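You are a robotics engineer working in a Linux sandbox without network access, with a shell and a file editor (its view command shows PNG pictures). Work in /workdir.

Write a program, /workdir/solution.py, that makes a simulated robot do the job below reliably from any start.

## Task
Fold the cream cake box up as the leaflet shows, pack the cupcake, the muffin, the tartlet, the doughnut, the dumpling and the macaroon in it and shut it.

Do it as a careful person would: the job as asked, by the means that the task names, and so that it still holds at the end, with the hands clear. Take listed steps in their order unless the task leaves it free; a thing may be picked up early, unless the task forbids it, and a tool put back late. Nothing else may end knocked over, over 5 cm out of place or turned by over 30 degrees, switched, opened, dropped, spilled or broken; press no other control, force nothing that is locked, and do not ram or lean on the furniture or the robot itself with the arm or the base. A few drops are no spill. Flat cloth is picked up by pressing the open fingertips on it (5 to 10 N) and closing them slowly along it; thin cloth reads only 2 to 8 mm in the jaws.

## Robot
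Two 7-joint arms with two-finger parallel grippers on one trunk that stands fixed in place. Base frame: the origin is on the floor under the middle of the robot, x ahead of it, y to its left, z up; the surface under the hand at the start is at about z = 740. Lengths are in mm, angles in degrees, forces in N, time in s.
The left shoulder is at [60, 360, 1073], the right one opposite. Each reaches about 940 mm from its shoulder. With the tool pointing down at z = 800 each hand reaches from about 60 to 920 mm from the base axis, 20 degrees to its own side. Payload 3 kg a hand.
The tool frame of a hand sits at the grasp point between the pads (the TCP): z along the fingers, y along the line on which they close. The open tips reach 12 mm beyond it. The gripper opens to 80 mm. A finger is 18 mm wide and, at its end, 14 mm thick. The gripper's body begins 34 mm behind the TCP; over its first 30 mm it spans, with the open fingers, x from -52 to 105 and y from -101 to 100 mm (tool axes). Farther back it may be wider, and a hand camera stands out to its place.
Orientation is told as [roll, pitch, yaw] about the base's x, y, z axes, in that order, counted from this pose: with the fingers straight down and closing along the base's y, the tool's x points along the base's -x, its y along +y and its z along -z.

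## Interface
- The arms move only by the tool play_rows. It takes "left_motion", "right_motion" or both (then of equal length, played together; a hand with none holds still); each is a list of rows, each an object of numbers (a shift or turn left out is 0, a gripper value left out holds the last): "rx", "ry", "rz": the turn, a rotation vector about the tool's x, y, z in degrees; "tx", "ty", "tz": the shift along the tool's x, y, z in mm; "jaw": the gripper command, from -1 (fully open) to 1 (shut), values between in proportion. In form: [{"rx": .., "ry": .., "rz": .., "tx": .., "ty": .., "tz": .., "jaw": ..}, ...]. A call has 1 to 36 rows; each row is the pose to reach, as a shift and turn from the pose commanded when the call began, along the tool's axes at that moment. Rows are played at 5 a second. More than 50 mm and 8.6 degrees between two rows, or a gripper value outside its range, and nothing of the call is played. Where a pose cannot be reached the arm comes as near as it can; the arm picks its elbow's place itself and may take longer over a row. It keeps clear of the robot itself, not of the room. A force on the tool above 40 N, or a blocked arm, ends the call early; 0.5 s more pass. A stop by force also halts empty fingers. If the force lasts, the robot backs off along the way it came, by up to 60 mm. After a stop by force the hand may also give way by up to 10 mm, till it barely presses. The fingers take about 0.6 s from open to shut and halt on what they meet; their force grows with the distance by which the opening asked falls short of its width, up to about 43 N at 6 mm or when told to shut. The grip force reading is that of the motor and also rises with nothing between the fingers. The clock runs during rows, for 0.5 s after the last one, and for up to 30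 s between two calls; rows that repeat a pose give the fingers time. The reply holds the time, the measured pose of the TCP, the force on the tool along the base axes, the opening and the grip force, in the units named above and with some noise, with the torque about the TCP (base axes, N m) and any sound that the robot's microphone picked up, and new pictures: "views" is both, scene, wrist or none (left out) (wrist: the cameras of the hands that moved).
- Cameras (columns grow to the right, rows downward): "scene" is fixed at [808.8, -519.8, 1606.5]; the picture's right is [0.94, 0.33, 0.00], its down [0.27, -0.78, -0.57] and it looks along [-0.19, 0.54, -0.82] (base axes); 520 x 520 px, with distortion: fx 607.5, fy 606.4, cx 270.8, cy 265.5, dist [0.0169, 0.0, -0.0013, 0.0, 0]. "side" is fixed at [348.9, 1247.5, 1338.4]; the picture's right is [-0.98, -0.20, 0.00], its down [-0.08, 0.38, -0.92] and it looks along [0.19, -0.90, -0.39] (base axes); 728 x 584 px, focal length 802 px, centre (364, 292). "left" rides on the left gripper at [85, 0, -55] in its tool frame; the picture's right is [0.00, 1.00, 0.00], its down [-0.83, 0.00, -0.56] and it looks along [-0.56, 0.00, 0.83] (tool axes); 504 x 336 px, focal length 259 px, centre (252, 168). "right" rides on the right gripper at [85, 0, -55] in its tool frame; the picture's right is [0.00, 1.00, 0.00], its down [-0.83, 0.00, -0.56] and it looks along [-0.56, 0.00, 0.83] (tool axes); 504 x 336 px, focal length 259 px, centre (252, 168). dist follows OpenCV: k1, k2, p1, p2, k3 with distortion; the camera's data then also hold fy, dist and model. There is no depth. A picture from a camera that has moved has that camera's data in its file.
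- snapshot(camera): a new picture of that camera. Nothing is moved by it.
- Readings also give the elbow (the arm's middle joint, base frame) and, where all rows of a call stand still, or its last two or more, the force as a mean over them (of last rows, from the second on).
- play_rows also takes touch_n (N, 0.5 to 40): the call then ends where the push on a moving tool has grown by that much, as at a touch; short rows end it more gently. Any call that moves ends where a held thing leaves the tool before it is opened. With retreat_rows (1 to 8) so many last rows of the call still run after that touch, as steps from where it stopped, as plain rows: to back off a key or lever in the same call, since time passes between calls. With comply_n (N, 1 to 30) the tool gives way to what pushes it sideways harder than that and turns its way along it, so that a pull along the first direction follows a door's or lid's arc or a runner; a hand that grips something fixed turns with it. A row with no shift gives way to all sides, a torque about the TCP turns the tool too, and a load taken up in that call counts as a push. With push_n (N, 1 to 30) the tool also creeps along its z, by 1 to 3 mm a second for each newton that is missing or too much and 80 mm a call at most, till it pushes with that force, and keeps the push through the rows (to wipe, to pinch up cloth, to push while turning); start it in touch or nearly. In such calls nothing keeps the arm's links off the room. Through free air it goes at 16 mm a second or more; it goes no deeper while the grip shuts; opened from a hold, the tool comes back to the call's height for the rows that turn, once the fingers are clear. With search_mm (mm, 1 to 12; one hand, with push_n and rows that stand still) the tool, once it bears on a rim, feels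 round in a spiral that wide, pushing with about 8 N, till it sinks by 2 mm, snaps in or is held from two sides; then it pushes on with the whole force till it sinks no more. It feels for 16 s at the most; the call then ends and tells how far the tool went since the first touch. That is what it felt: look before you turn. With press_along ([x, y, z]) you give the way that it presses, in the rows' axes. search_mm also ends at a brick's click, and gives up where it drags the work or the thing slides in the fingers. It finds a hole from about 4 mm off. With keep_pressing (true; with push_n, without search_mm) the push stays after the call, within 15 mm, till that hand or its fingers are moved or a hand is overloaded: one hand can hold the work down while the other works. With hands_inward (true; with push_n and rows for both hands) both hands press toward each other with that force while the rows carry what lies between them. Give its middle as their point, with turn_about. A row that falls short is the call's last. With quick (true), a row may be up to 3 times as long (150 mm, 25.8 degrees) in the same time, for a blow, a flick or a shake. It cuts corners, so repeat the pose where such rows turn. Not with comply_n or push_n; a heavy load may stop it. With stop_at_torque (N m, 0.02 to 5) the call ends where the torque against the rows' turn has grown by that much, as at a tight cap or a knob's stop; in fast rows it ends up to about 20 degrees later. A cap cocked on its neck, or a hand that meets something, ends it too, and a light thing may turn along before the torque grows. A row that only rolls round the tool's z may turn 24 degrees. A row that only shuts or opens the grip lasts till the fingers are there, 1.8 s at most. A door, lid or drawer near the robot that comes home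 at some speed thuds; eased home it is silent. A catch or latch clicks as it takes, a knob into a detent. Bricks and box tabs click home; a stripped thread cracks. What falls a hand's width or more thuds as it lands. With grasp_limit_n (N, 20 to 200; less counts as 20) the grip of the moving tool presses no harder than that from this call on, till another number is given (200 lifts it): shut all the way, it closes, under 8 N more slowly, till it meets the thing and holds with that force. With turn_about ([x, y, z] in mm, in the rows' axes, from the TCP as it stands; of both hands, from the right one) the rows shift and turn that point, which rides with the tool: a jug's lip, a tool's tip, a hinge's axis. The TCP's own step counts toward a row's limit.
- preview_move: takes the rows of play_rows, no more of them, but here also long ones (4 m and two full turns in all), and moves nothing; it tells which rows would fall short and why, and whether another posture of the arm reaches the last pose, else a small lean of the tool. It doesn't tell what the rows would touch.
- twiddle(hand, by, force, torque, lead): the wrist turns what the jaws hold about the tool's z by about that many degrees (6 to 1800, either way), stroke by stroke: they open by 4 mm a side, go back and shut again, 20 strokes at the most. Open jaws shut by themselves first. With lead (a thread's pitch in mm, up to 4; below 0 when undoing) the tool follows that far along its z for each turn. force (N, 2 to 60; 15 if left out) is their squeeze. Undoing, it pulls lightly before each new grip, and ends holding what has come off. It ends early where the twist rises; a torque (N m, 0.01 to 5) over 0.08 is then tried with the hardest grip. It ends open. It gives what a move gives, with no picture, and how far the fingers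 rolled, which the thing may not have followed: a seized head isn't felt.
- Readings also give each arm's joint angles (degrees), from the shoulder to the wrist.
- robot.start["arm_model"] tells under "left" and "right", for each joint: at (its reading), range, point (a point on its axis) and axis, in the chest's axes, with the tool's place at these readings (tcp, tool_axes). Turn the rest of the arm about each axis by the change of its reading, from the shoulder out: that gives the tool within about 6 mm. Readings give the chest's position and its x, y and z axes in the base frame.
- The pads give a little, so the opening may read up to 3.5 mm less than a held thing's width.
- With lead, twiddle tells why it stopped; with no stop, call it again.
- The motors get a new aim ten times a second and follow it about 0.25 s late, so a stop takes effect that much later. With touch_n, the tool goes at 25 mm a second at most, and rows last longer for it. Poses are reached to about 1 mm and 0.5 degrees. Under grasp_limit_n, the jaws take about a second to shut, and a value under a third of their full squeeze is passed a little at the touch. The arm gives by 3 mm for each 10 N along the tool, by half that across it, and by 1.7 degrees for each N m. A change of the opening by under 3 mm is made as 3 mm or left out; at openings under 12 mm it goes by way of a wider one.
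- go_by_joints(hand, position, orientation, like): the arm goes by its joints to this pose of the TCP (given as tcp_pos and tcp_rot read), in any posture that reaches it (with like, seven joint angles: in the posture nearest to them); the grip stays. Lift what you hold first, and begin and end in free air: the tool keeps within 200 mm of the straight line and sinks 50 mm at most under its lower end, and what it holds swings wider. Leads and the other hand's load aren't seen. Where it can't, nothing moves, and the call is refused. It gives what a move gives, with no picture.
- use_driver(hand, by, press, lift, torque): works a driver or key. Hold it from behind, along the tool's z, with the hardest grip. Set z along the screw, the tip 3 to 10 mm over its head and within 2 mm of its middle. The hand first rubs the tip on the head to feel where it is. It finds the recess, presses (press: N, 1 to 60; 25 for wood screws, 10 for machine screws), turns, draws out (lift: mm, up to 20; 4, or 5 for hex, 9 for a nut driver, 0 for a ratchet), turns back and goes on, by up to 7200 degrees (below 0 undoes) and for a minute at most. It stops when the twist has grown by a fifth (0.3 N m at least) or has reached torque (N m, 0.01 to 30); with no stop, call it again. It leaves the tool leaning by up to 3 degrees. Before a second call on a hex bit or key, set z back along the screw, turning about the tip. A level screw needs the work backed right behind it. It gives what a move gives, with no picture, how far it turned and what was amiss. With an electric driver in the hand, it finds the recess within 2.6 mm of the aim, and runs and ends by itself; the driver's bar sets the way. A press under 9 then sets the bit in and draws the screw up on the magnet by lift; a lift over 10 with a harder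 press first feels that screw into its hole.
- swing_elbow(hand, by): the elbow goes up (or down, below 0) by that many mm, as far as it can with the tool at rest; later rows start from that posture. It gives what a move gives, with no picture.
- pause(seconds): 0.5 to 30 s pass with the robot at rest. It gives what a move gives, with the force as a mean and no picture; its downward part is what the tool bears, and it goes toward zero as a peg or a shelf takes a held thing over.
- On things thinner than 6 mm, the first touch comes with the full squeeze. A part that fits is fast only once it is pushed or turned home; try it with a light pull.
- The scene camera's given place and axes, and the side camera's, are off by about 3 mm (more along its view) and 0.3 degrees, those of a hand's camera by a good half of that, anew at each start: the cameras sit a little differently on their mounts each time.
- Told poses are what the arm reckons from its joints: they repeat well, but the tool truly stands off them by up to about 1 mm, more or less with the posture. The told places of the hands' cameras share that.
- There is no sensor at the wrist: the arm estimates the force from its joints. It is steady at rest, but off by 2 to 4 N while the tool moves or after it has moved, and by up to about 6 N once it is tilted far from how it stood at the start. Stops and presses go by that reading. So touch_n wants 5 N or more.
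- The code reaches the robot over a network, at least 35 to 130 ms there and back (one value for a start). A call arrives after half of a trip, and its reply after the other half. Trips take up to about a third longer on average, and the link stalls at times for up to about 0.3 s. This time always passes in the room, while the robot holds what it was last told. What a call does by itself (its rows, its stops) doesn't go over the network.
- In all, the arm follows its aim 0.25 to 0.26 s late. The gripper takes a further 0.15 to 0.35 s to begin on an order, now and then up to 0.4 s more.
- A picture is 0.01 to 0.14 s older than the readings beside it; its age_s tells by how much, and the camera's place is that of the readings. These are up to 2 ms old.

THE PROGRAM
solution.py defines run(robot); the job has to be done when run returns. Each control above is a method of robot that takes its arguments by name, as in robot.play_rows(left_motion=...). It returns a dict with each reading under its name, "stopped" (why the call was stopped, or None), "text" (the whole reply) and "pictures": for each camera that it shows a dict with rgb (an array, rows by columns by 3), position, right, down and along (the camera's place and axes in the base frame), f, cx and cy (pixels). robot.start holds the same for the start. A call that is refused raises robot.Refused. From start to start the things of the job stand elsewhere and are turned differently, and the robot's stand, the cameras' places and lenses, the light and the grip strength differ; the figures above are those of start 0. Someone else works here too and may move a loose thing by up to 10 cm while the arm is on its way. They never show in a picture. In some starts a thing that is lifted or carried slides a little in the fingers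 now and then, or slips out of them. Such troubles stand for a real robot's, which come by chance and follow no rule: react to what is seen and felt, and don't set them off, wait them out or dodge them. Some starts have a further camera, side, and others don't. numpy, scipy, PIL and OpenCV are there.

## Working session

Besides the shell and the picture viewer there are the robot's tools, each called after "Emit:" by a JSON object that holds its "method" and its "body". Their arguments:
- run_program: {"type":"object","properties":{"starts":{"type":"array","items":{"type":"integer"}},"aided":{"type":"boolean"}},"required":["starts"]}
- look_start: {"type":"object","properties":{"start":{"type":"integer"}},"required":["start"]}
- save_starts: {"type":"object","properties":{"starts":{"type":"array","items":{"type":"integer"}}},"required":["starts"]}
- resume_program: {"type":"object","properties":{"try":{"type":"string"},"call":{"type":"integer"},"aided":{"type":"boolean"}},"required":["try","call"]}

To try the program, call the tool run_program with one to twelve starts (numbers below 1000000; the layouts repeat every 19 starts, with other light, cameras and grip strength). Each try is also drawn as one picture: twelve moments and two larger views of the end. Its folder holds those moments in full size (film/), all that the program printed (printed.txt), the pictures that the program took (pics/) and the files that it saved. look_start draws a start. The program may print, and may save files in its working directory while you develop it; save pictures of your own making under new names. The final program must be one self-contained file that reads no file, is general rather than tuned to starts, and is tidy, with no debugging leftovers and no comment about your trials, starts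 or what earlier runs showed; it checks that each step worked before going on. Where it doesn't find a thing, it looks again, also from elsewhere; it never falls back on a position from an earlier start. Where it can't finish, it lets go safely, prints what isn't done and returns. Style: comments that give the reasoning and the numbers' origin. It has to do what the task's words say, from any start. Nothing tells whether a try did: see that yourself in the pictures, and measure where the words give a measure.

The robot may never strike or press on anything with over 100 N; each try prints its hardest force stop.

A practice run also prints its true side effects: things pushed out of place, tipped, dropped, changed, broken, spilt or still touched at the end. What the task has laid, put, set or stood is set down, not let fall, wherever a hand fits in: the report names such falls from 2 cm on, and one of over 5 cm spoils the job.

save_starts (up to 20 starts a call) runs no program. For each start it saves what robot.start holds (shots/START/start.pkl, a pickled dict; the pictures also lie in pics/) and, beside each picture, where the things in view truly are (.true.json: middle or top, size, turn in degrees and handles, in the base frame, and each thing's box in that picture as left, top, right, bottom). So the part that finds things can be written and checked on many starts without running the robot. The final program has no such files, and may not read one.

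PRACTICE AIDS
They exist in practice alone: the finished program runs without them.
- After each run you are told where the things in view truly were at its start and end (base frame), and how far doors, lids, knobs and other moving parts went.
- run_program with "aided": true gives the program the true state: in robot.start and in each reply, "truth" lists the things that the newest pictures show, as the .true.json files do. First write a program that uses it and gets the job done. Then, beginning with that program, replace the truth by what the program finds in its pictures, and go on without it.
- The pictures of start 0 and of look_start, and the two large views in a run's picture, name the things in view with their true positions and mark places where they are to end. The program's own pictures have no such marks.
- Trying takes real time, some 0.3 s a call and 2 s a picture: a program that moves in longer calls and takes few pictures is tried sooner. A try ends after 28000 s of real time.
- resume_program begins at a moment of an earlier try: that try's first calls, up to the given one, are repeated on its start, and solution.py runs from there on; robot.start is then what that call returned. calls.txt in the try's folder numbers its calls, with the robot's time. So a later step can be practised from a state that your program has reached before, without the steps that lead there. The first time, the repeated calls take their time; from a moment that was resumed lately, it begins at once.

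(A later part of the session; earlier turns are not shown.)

```bash
cd /workdir && ls . src dev && wc -l src/*.py
```

```text
.:
dev
pics
runs
shots
solution.py
src
start0

dev:
a.png
b.png
c.png
crop.py
dry.py
dry2.py
e1.py
e2.py
e3.py
e4.py
e5.py
e6.py
e7.py
ed.py
exp.py
feas.py
harness.py
kin.py
lib.py
lib0.py
mk.py
mk.sh
mont.png
mont.py
ortho.py
over.py
prev.pkl
src_ctx4
src_ctx6
src_diag
t.py
t1.py
t2.py
t3.py
t4.py
tile.py
top.py
x1.py
x10.py
x11.py
x12.py
x13.py
x14.py
x15.py
x16.py
x17.py
x18.py
x19.py
x2.py
x20.py
x21.py
x22.py
x23.py
x3.py
x4.py
x5.py
x6.py
x7.py
x8.py
x9.py
y1.py

src:
a_head.py
b_box.py
c_arm.py
d_sight.py
e_plan.py
f_look.py
g_fold.py
j_job.py
   57 src/a_head.py
   91 src/b_box.py
  235 src/c_arm.py
  253 src/d_sight.py
  152 src/e_plan.py
  106 src/f_look.py
  364 src/g_fold.py
   48 src/j_job.py
 1306 total
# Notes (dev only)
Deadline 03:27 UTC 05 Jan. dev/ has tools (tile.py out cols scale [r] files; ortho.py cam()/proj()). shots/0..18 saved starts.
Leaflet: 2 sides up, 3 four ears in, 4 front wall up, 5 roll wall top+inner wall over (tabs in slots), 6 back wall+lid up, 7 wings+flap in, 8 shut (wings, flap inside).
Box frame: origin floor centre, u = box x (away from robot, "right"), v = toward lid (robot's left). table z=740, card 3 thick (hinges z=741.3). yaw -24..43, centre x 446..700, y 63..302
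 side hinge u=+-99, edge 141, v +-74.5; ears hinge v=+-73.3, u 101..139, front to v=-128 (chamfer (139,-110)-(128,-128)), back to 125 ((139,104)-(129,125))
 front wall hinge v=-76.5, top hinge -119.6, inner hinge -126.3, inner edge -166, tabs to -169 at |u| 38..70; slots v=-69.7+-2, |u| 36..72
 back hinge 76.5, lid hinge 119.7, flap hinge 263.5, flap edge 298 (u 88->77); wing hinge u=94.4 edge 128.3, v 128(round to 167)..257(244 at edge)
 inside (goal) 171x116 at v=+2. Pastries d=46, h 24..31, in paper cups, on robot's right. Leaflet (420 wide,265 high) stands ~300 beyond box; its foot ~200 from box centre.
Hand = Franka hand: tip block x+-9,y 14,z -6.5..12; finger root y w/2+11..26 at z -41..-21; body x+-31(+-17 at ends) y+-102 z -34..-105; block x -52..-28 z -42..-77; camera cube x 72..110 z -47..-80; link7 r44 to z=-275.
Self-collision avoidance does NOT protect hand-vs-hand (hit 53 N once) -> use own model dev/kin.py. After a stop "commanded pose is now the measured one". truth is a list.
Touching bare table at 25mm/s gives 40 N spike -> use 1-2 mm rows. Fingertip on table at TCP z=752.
Top view (dev/top.py): leaflet can be 45 mm from right side; pastries 10 mm from front tabs or beside right side (start 2); table edge 0-120 mm from left side.
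When a row falls short (self-collision margin ~42 mm in my sphere model) commanded pose becomes the reached one.
Exp: closed finger x-face pushing edge 8N + lift => slips (only 3 deg). Blank creeps under one-point hold.
Right arm reach (vertical tool) ~800 from its shoulder (60,-360): often can't reach far/back part of box -> prefer ONE-hand methods.
```

```bash
cd /workdir && cat src/a_head.py src/b_box.py src/c_arm.py
```

```text
"""Fold the cake box, pack the six pastries and shut the lid."""
import heapq
import re
from collections import namedtuple
from functools import lru_cache
from itertools import islice, permutations, product

import cv2
import numpy as np
from scipy import ndimage
from scipy.spatial import KDTree
from scipy.spatial.transform import Rotation

HANDS = ('left', 'right')
OTHER = {'left': 'right', 'right': 'left'}
UP = np.array([0.0, 0.0, 1.0])
DOWNWARD = np.diag([-1.0, 1.0, -1.0])      # the tool's axes at roll, pitch and yaw 0
TABLE = 740.0

Pose = namedtuple('Pose', 'p R w')         # TCP, tool axes as columns, opening of the jaws


class Setback(Exception):
    """A step has gone wrong; it can be tried again after a fresh look."""


class Unfinished(Exception):
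    """A step has failed too often."""


def unit(v):
    v = np.asarray(v, float)
    return v / max(np.linalg.norm(v), 1e-12)


def cos_sin(degrees):
    return np.cos(np.radians(degrees)), np.sin(np.radians(degrees))


def bearing(v):
    return np.degrees(np.arctan2(v[1], v[0]))


def wrap(degrees):
    return (degrees + 180) % 360 - 180


def turn(axis, degrees):
    x, y, z = unit(axis)
    c, s = cos_sin(degrees)
    K = np.array([[0, -z, y], [z, 0, -x], [-y, x, 0]])
    return np.eye(3) + s * K + (1 - c) * K @ K


def shifted(pose, by):
    return pose._replace(p=pose.p + by)


# ---------------------------------------------------------------------------- the box
# Box frame: the origin is on the table under the middle of the floor, v points to the lid,
# u to the right side (away from the robot), z up. The cut is measured off the flat blank.
CARD = 2.8
Panel = namedtuple('Panel', 'parent hinge out length outline')


def make_panels():
    panels = {}

    def add(name, parent, hinge, out, length, outline):
        panels[name] = Panel(parent, np.r_[hinge, CARD / 2], np.r_[out, 0.0], length, np.array(outline, float))

    def across(half):
        return half + [(-u, v) for u, v in reversed(half)]

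    add('floor', None, (0, 0), (0, 1), 0, across([(99, -76.5), (99, 76.5)]))
    add('front wall', 'floor', (0, -76.5), (0, -1), 43.1, across([(99, -119.6), (99, -76.5)]))
    add('wall top', 'front wall', (0, -119.6), (0, -1), 6.7, across([(96, -126.3), (96, -119.6)]))
    add('inner wall', 'wall top', (0, -126.3), (0, -1), 41.3, across([(93.5, -167.6), (96, -126.3)]))
    add('back wall', 'floor', (0, 76.5), (0, 1), 43.2, across([(99, 76.5), (99, 119.7)]))
    add('lid', 'back wall', (0, 119.7), (0, 1), 143.8, across([(94.4, 119.7), (94.4, 263.5)]))
    add('lid flap', 'lid', (0, 263.5), (0, 1), 35.5, across([(89, 263.5), (77, 299)]))
    for side, s in (('left', -1), ('right', 1)):
        def mirror(outline):
            return [(s * u, v) for u, v in outline][::s]
        add(side + ' side', 'floor', (s * 99, 0), (s, 0), 43,
            mirror([(99, -74.5), (142, -74.5), (142, 74.5), (99, 74.5)]))
        add(side + ' front ear', side + ' side', (s * 120, -73.3), (0, -1), 56.1,
            mirror([(101, -73.3), (101, -129.4), (129, -129.4), (140, -110), (140, -73.3)]))
        add(side + ' back ear', side + ' side', (s * 120, 73.3), (0, 1), 51.7,
            mirror([(101, 73.3), (140, 73.3), (140, 104), (129.5, 125), (101, 125)]))
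        add(side + ' lid wing', 'lid', (s * 94.4, 205), (s, 0), 35.4,
            mirror([(94.4, 126), (108, 131.5), (121, 146), (129.8, 167), (129.8, 244), (94.4, 257)]))
    return panels


PANELS = make_panels()
TABS = [np.array([(38, -167.6), (40, -170.7), (68, -170.7), (70, -167.6)]) * [s, 1] for s in (-1, 1)]    # on the inner wall


def along_outline(outline, spacing):
    """Points at about that spacing round a closed outline."""
    return np.vstack([np.linspace(a, b, int(np.linalg.norm(b - a) / spacing) + 1, endpoint=False)
                      for a, b in zip(outline, np.roll(outline, -1, 0))])


class Box:
    """Where the box lies and how far each crease is folded."""

    def __init__(self, x, y, yaw, angles=None):
        self.origin = np.array([x, y, TABLE])
        self.yaw = yaw
        self.axes = turn(UP, yaw)
        self.angles = dict(angles or dict.fromkeys(PANELS, 0.0))

    def bent(self, angles):
        return Box(*self.origin[:2], self.yaw, {**self.angles, **angles})

    def point(self, u, v, z=0.0):
        return self.origin + self.axes @ [u, v, z]

    def heading(self, degrees):
        return self.axes @ [*cos_sin(degrees), 0]

    def local(self, p):
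        return (p - self.origin) @ self.axes

    def frame(self, name):
        """Turn and shift that take a panel from the flat blank to the base frame."""
        panel = PANELS[name]
        if panel.parent is None:
            return self.axes, self.origin
        R, t = self.frame(panel.parent)
        fold = turn([panel.out[1], -panel.out[0], 0], self.angles[name])
        return R @ fold, t + R @ (panel.hinge - fold @ panel.hinge)

    def crease(self, name):
        """A crease's middle, the way in which its panel points when flat, and the way in which it folds."""
        panel = PANELS[name]
        R, t = self.frame(panel.parent)
        return R @ panel.hinge + t, R @ panel.out, R[:, 2]

    def place(self, name, flat, z=CARD / 2):
        R, t = self.frame(name)
        return np.c_[flat, np.full(len(flat), z)] @ R.T + t

    def rim(self, spacing=10):
        return np.vstack([self.place(name, along_outline(panel.outline, spacing)) for name, panel in PANELS.items()])


# ---------------------------------------------------------------------------- hands and arms
TIP = 12.0             # the fingertips' end along the tool's z
HALF_FINGER = 8.75     # half a finger's width
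FINGER = 14.0          # a fingertip's thickness
# The hand as boxes (x, y and z from-to in tool axes): body, plug, camera with its arm, wrist.
BODY = [(-31, 31, -45, 45, -105, -34), (-26, 26, -80, 80, -105, -34), (-20, 20, -102, 102, -110, -34),
        (-52, -28, -22, 22, -77, -42), (72, 110, -16, 16, -80, -47), (30, 75, -7, 7, -95, -65),
        (-44, 44, -44, 44, -230, -105), (-45, 0, 40, 80, -150, -105), (-12, 12, -84, -44, -126, -105)]
# The whole arm as spheres: on the hand (x, y, z, radius), on the forearm, which bulges to one
# side (back from the wrist, sideways, radius), and two at the elbow.
HAND_BALLS = np.array([(0, y, -72, 42) for y in (-72, -25, 25, 72)] + [(90, 0, -63, 28), (0, -45, -10, 28), (0, 45, -10, 28)]
                      + [(0, 0, z, 47) for z in (-140, -175, -210, -245)])
FOREARM_BALLS = np.array([(0, -9, 52), (0, 35, 52), (0, 82, 50), (50, 95, 34), (95, 88, 32), (140, 80, 32),
                          (180, 50, 44), (220, 0, 56), (275, 0, 56), (330, 0, 56)])
RADII = np.r_[HAND_BALLS[:, 3], FOREARM_BALLS[:, 2], 62, 62]


def hand_boxes(opening, fingers=True):
    """Middles and half sizes of the boxes that make up a hand."""
    boxes = list(BODY)
    for a, b, top, end in ((0, FINGER, -7, TIP), (5, 22, -21, -7), (11, 26, -41, -21)) if fingers else ():
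        a, b = a + opening / 2, b + opening / 2
        boxes += [(-9, 9, a, b, top, end), (-9, 9, -b, -a, top, end)]
    boxes = np.array(boxes, float).reshape(-1, 3, 2)
    return boxes.mean(2), np.diff(boxes)[..., 0] / 2


@lru_cache(None)
def hand_skin(opening):
    points = []
    for middle, half in zip(*hand_boxes(opening)):
        grid = np.stack(np.meshgrid(*[np.linspace(-1, 1, int(h / 9) + 2) for h in half]), -1).reshape(-1, 3)
        points.append(middle + grid[(abs(grid) == 1).any(1)] * half)
    return np.vstack(points)


def hand_points(pose):
    return hand_skin(round(pose.w)) @ pose.R.T + pose.p


def hand_gap(pose, points, fingers=True):
    """Least distance from a hand to some points; 60 stands for anything more."""
    local = (points - pose.p) @ pose.R
    local = local[(abs(local - [30, 0, -110]) < [142, 162, 182]).all(1)]
    if not len(local):
        return 60.0
    middle, half = hand_boxes(pose.w, fingers)
    d = abs(local[:, None] - middle) - half
    return min(60.0, (np.linalg.norm(np.maximum(d, 0), axis=2) + np.minimum(d.max(2), 0)).min())


def lean_and_yaw(R):
    """An orientation as a yaw followed by a lean (a level rotation vector)."""
    axis = np.array([R[1, 2], -R[0, 2], 0])
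    lean = unit(axis) * np.arctan2(np.linalg.norm(axis), -R[2, 2])
    return lean, bearing((R[1, 1] - R[0, 0], -R[1, 0] - R[0, 1]))


class Arm:
    """One arm's kinematics after robot.start['arm_model'], for many poses at once."""

    def __init__(self, start, hand):
        model = start['arm_model'][hand]
        axes, origin = np.array(start['chest axes']).T, np.array(start['chest position'])
        self.at, self.range = np.radians(model['at']), np.radians(model['range'])
        self.points = np.array(model['point']) @ axes.T + origin
        self.axes = np.array([unit(axes @ a) for a in model['axis']])
        self.tool = Pose(axes @ model['tcp'] + origin, axes @ np.array(model['tool_axes']).T, 80)
        self.shoulder = self.points[0]

    def forward(self, q):
        R, t = np.tile(np.eye(3), (len(q), 1, 1)), np.zeros((len(q), 3))
        points, axes = [], []
        for i, (point, axis) in enumerate(zip(self.points, self.axes)):
            points.append(R @ point + t)
            axes.append(R @ axis)
            R = R @ Rotation.from_rotvec(np.outer(q[:, i] - self.at[i], axis)).as_matrix()
            t = points[-1] - R @ point
        return R @ self.tool.p + t, R @ self.tool.R, np.stack(points, 1), np.stack(axes, 1)

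    def easy_yaw(self, p):
        """The yaw at which the last joint stands in the middle of its range."""
        return bearing(p - self.shoulder) + np.sign(self.axes[6, 2]) * np.degrees(self.range[6].mean())

    def twist(self, pose):
        return wrap(lean_and_yaw(pose.R)[1] - self.easy_yaw(pose.p))

    def yaw(self, pose):
        """A pose's yaw, counted the way round that the last joint can go."""
        return self.easy_yaw(pose.p) + self.twist(pose)

    def carried(self, pose, p):
        """The pose taken to another place without turning the last joint."""
        return Pose(p, turn(UP, bearing(p - self.shoulder) - bearing(pose.p - self.shoulder)) @ pose.R, pose.w)

    def solve(self, poses, joints):
        """For each pose: whether it is in reach with 4 degrees to spare, and the arm's spheres there."""
        p, R = np.array([pose.p for pose in poses]), np.array([pose.R for pose in poses])
        q = np.tile(np.radians(joints), (len(p), 1))
        tcp, tool, _, _ = self.forward(q[:1])
        now = Pose(tcp[0], tool[0], 0)
        swing = np.radians(bearing((p - self.shoulder).T) - bearing(now.p - self.shoulder))
        q[:, 0] += np.sign(self.axes[0, 2]) * swing
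        q[:, 6] += np.sign(self.axes[6, 2]) * (np.radians(np.array([self.yaw(x) for x in poses]) - self.yaw(now)) - swing)
        low, high = (self.range + np.radians([4, -4])).T
        low[3] = np.radians(36)            # the arm is stretched out at 27 degrees
        for _ in range(30):
            tcp, tool, points, axes = self.forward(q)
            error = np.c_[(p - tcp) / 300, Rotation.from_matrix(R @ tool.transpose(0, 2, 1)).as_rotvec()]
            size = np.linalg.norm(error, axis=1)
            J = np.concatenate([np.cross(axes, tcp[:, None] - points) / 300, axes], 2)
            error *= np.minimum(1, 0.3 / (size + 1e-9))[:, None]
            step = J @ np.linalg.solve(J.transpose(0, 2, 1) @ J + 2e-3 * np.eye(6), error[..., None])
            q = np.clip(q + step[..., 0], low, high)
        wrist, elbow = points[:, 5], points[:, 3]
        back = axes[:, 4] * np.sign((axes[:, 4] * (elbow - wrist)).sum(1))[:, None]
        spheres = ([tcp + tool @ ball[:3] for ball in HAND_BALLS]
                   + [wrist + a * back - b * axes[:, 5] for a, b, _ in FOREARM_BALLS]
                   + [elbow + k * axes[:, 3] for k in (-50, 50)])
        return size < 0.003, np.stack(spheres, 1)

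    def give(self, p, force):
        """How far past its true place the tool must be aimed to exert this force (mm per N, as felt)."""
        R = turn(UP, bearing(p - self.shoulder))
        return R @ np.array([[0.3, 0, 0.17], [0, 0.55, 0], [0.17, 0, 0.5]]) @ R.T @ force


def arm_gap(a, b):
    """Least distance between two arms' spheres; leading axes are kept."""
    d = np.linalg.norm(a[..., :, None, :] - b[..., None, :, :], axis=-1)
    d[..., :9, :9] = np.inf                # hand against hand is left to the finer boxes
    return (d - RADII[:, None] - RADII).min((-1, -2))


def told(base, poses):
    """Poses as the robot wants them: shifts and turns from a base pose, in its axes."""
    rows, last = [], np.zeros(3)
    for pose in poses:
        spin = Rotation.from_matrix(base.R.T @ pose.R).as_rotvec(degrees=True)
        last = min((spin, spin - 360 * unit(spin)), key=lambda r: np.linalg.norm(r - last))
        values = np.r_[(pose.p - base.p) @ base.R, last, np.clip(1 - pose.w / 40, -1, 1)]
        rows.append(dict(zip(('tx', 'ty', 'tz', 'rx', 'ry', 'rz', 'jaw'), values.tolist())))
    return rows


class Motion:
    """Plays poses given in the base frame and keeps track of what is commanded."""

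    def __init__(self, robot):
        self.robot = robot
        self.reply = robot.start
        self.clicks = 0
        self.arms = {hand: Arm(robot.start, hand) for hand in HANDS}
        self.aim = {hand: self.pose(hand) for hand in HANDS}

    def pose(self, hand):
        R = Rotation.from_euler('xyz', self.reply[hand + '_tcp_rot'], degrees=True).as_matrix() @ DOWNWARD
        return Pose(np.array(self.reply[hand + '_tcp_pos'], float), R, self.reply[hand + '_grip_width'])

    def force(self, hand):
        return np.array(self.reply[hand + '_wrist_force'], float)

    def solve(self, hand, poses):
        return self.arms[hand].solve(poses, self.reply[hand + '_joint angles'])

    def rows(self, hand, way, step=45, start=None, degrees=7):
        """Cuts a way into rows of at most so many mm and degrees."""
        arm, rows, a = self.arms[hand], [], start or self.aim[hand]
        for b in way:
            leans = np.array([lean_and_yaw(x.R)[0] for x in (a, b)])
            yaws = np.array([arm.yaw(a), arm.yaw(b)])
            angle = np.hypot(np.degrees(np.linalg.norm(leans[1] - leans[0])), yaws[1] - yaws[0])
            n = int(np.ceil(max(np.linalg.norm(b.p - a.p) / step, angle / degrees, 1) - 1e-6))
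            for k in np.arange(1, n + 1) / n:
                mix = np.array([1 - k, k])
                R = Rotation.from_rotvec(mix @ leans).as_matrix() @ turn(UP, mix @ yaws) @ DOWNWARD
                rows.append(Pose(a.p + k * (b.p - a.p), R, b.w))
            a = b
        return rows

    def braked(self, hand, rows):
        """Adds rows so that the fingertips slow down to 10 mm/s as they near the table: a blow grows with speed."""
        eased = [self.aim[hand]]
        for pose in rows:
            while True:
                high, low = (hand_points(x)[:, 2].min() - TABLE for x in (eased[-1], pose))
                parts = (high - low) / max(2.05, (high - 6) / 2.5)
                if parts <= 1:
                    break
                eased.append(Pose(eased[-1].p + (pose.p - eased[-1].p) / (parts + 0.05), pose.R, pose.w))
            eased.append(pose)
        return eased[1:]

    def play(self, ways, step=45):
        """Takes one hand or both along their ways. A stop, or a row that falls short, is a setback."""
        rows = {hand: self.braked(hand, self.rows(hand, way, step)) for hand, way in ways.items()}
        count, first = max(map(len, rows.values())), 0
        rows = {hand: poses + [poses[-1]] * (count - len(poses)) for hand, poses in rows.items()}
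        while first < count:
            motion = {hand + '_motion': told(self.aim[hand], poses[first:first + 36]) for hand, poses in rows.items()}
            reply = self.robot.play_rows(**motion)
            ended = re.search(r'stopped in row (\d+)', reply['text'])
            first = min(count, first + (max(1, int(ended[1])) if ended else 36))
            self.aim.update({hand: poses[first - 1] for hand, poses in rows.items()})
            self.take(reply, rows)

    def rehearse(self, legs):
        """Asks the robot whether its arms could make these moves, one after the other."""
        states = [dict(self.aim)]
        for hand, way in legs:
            states += [{**states[-1], hand: pose} for pose in self.rows(hand, way, 500, states[-1][hand], 80)]
        motion = {hand + '_motion': told(self.aim[hand], [state[hand] for state in states[1:37]]) for hand in HANDS}
        try:
            return 'short' not in self.robot.preview_move(**motion)['text']
        except self.robot.Refused:
            return False

    def take(self, reply, moved=()):
        self.reply = reply
        self.clicks += reply['text'].count('click')
        trouble = reply['stopped'] or ('a pose was out of reach' if 'out of reach' in reply['text'] else '')
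        if trouble:
            # The robot now holds the poses that it got to; an overload lets both hands go slack.
            for hand in HANDS if 'limit' in trouble else moved:
                self.aim[hand] = self.pose(hand)._replace(w=self.aim[hand].w)
            # A light grip is often taken for a lost one; the pictures tell whether it is.
            if 'left the tool' not in trouble:
                raise Setback(trouble)

    def move(self, hand, way, step=45):
        self.play({hand: way}, step)

    def wait(self, seconds):
        self.take(self.robot.pause(seconds=seconds))
```

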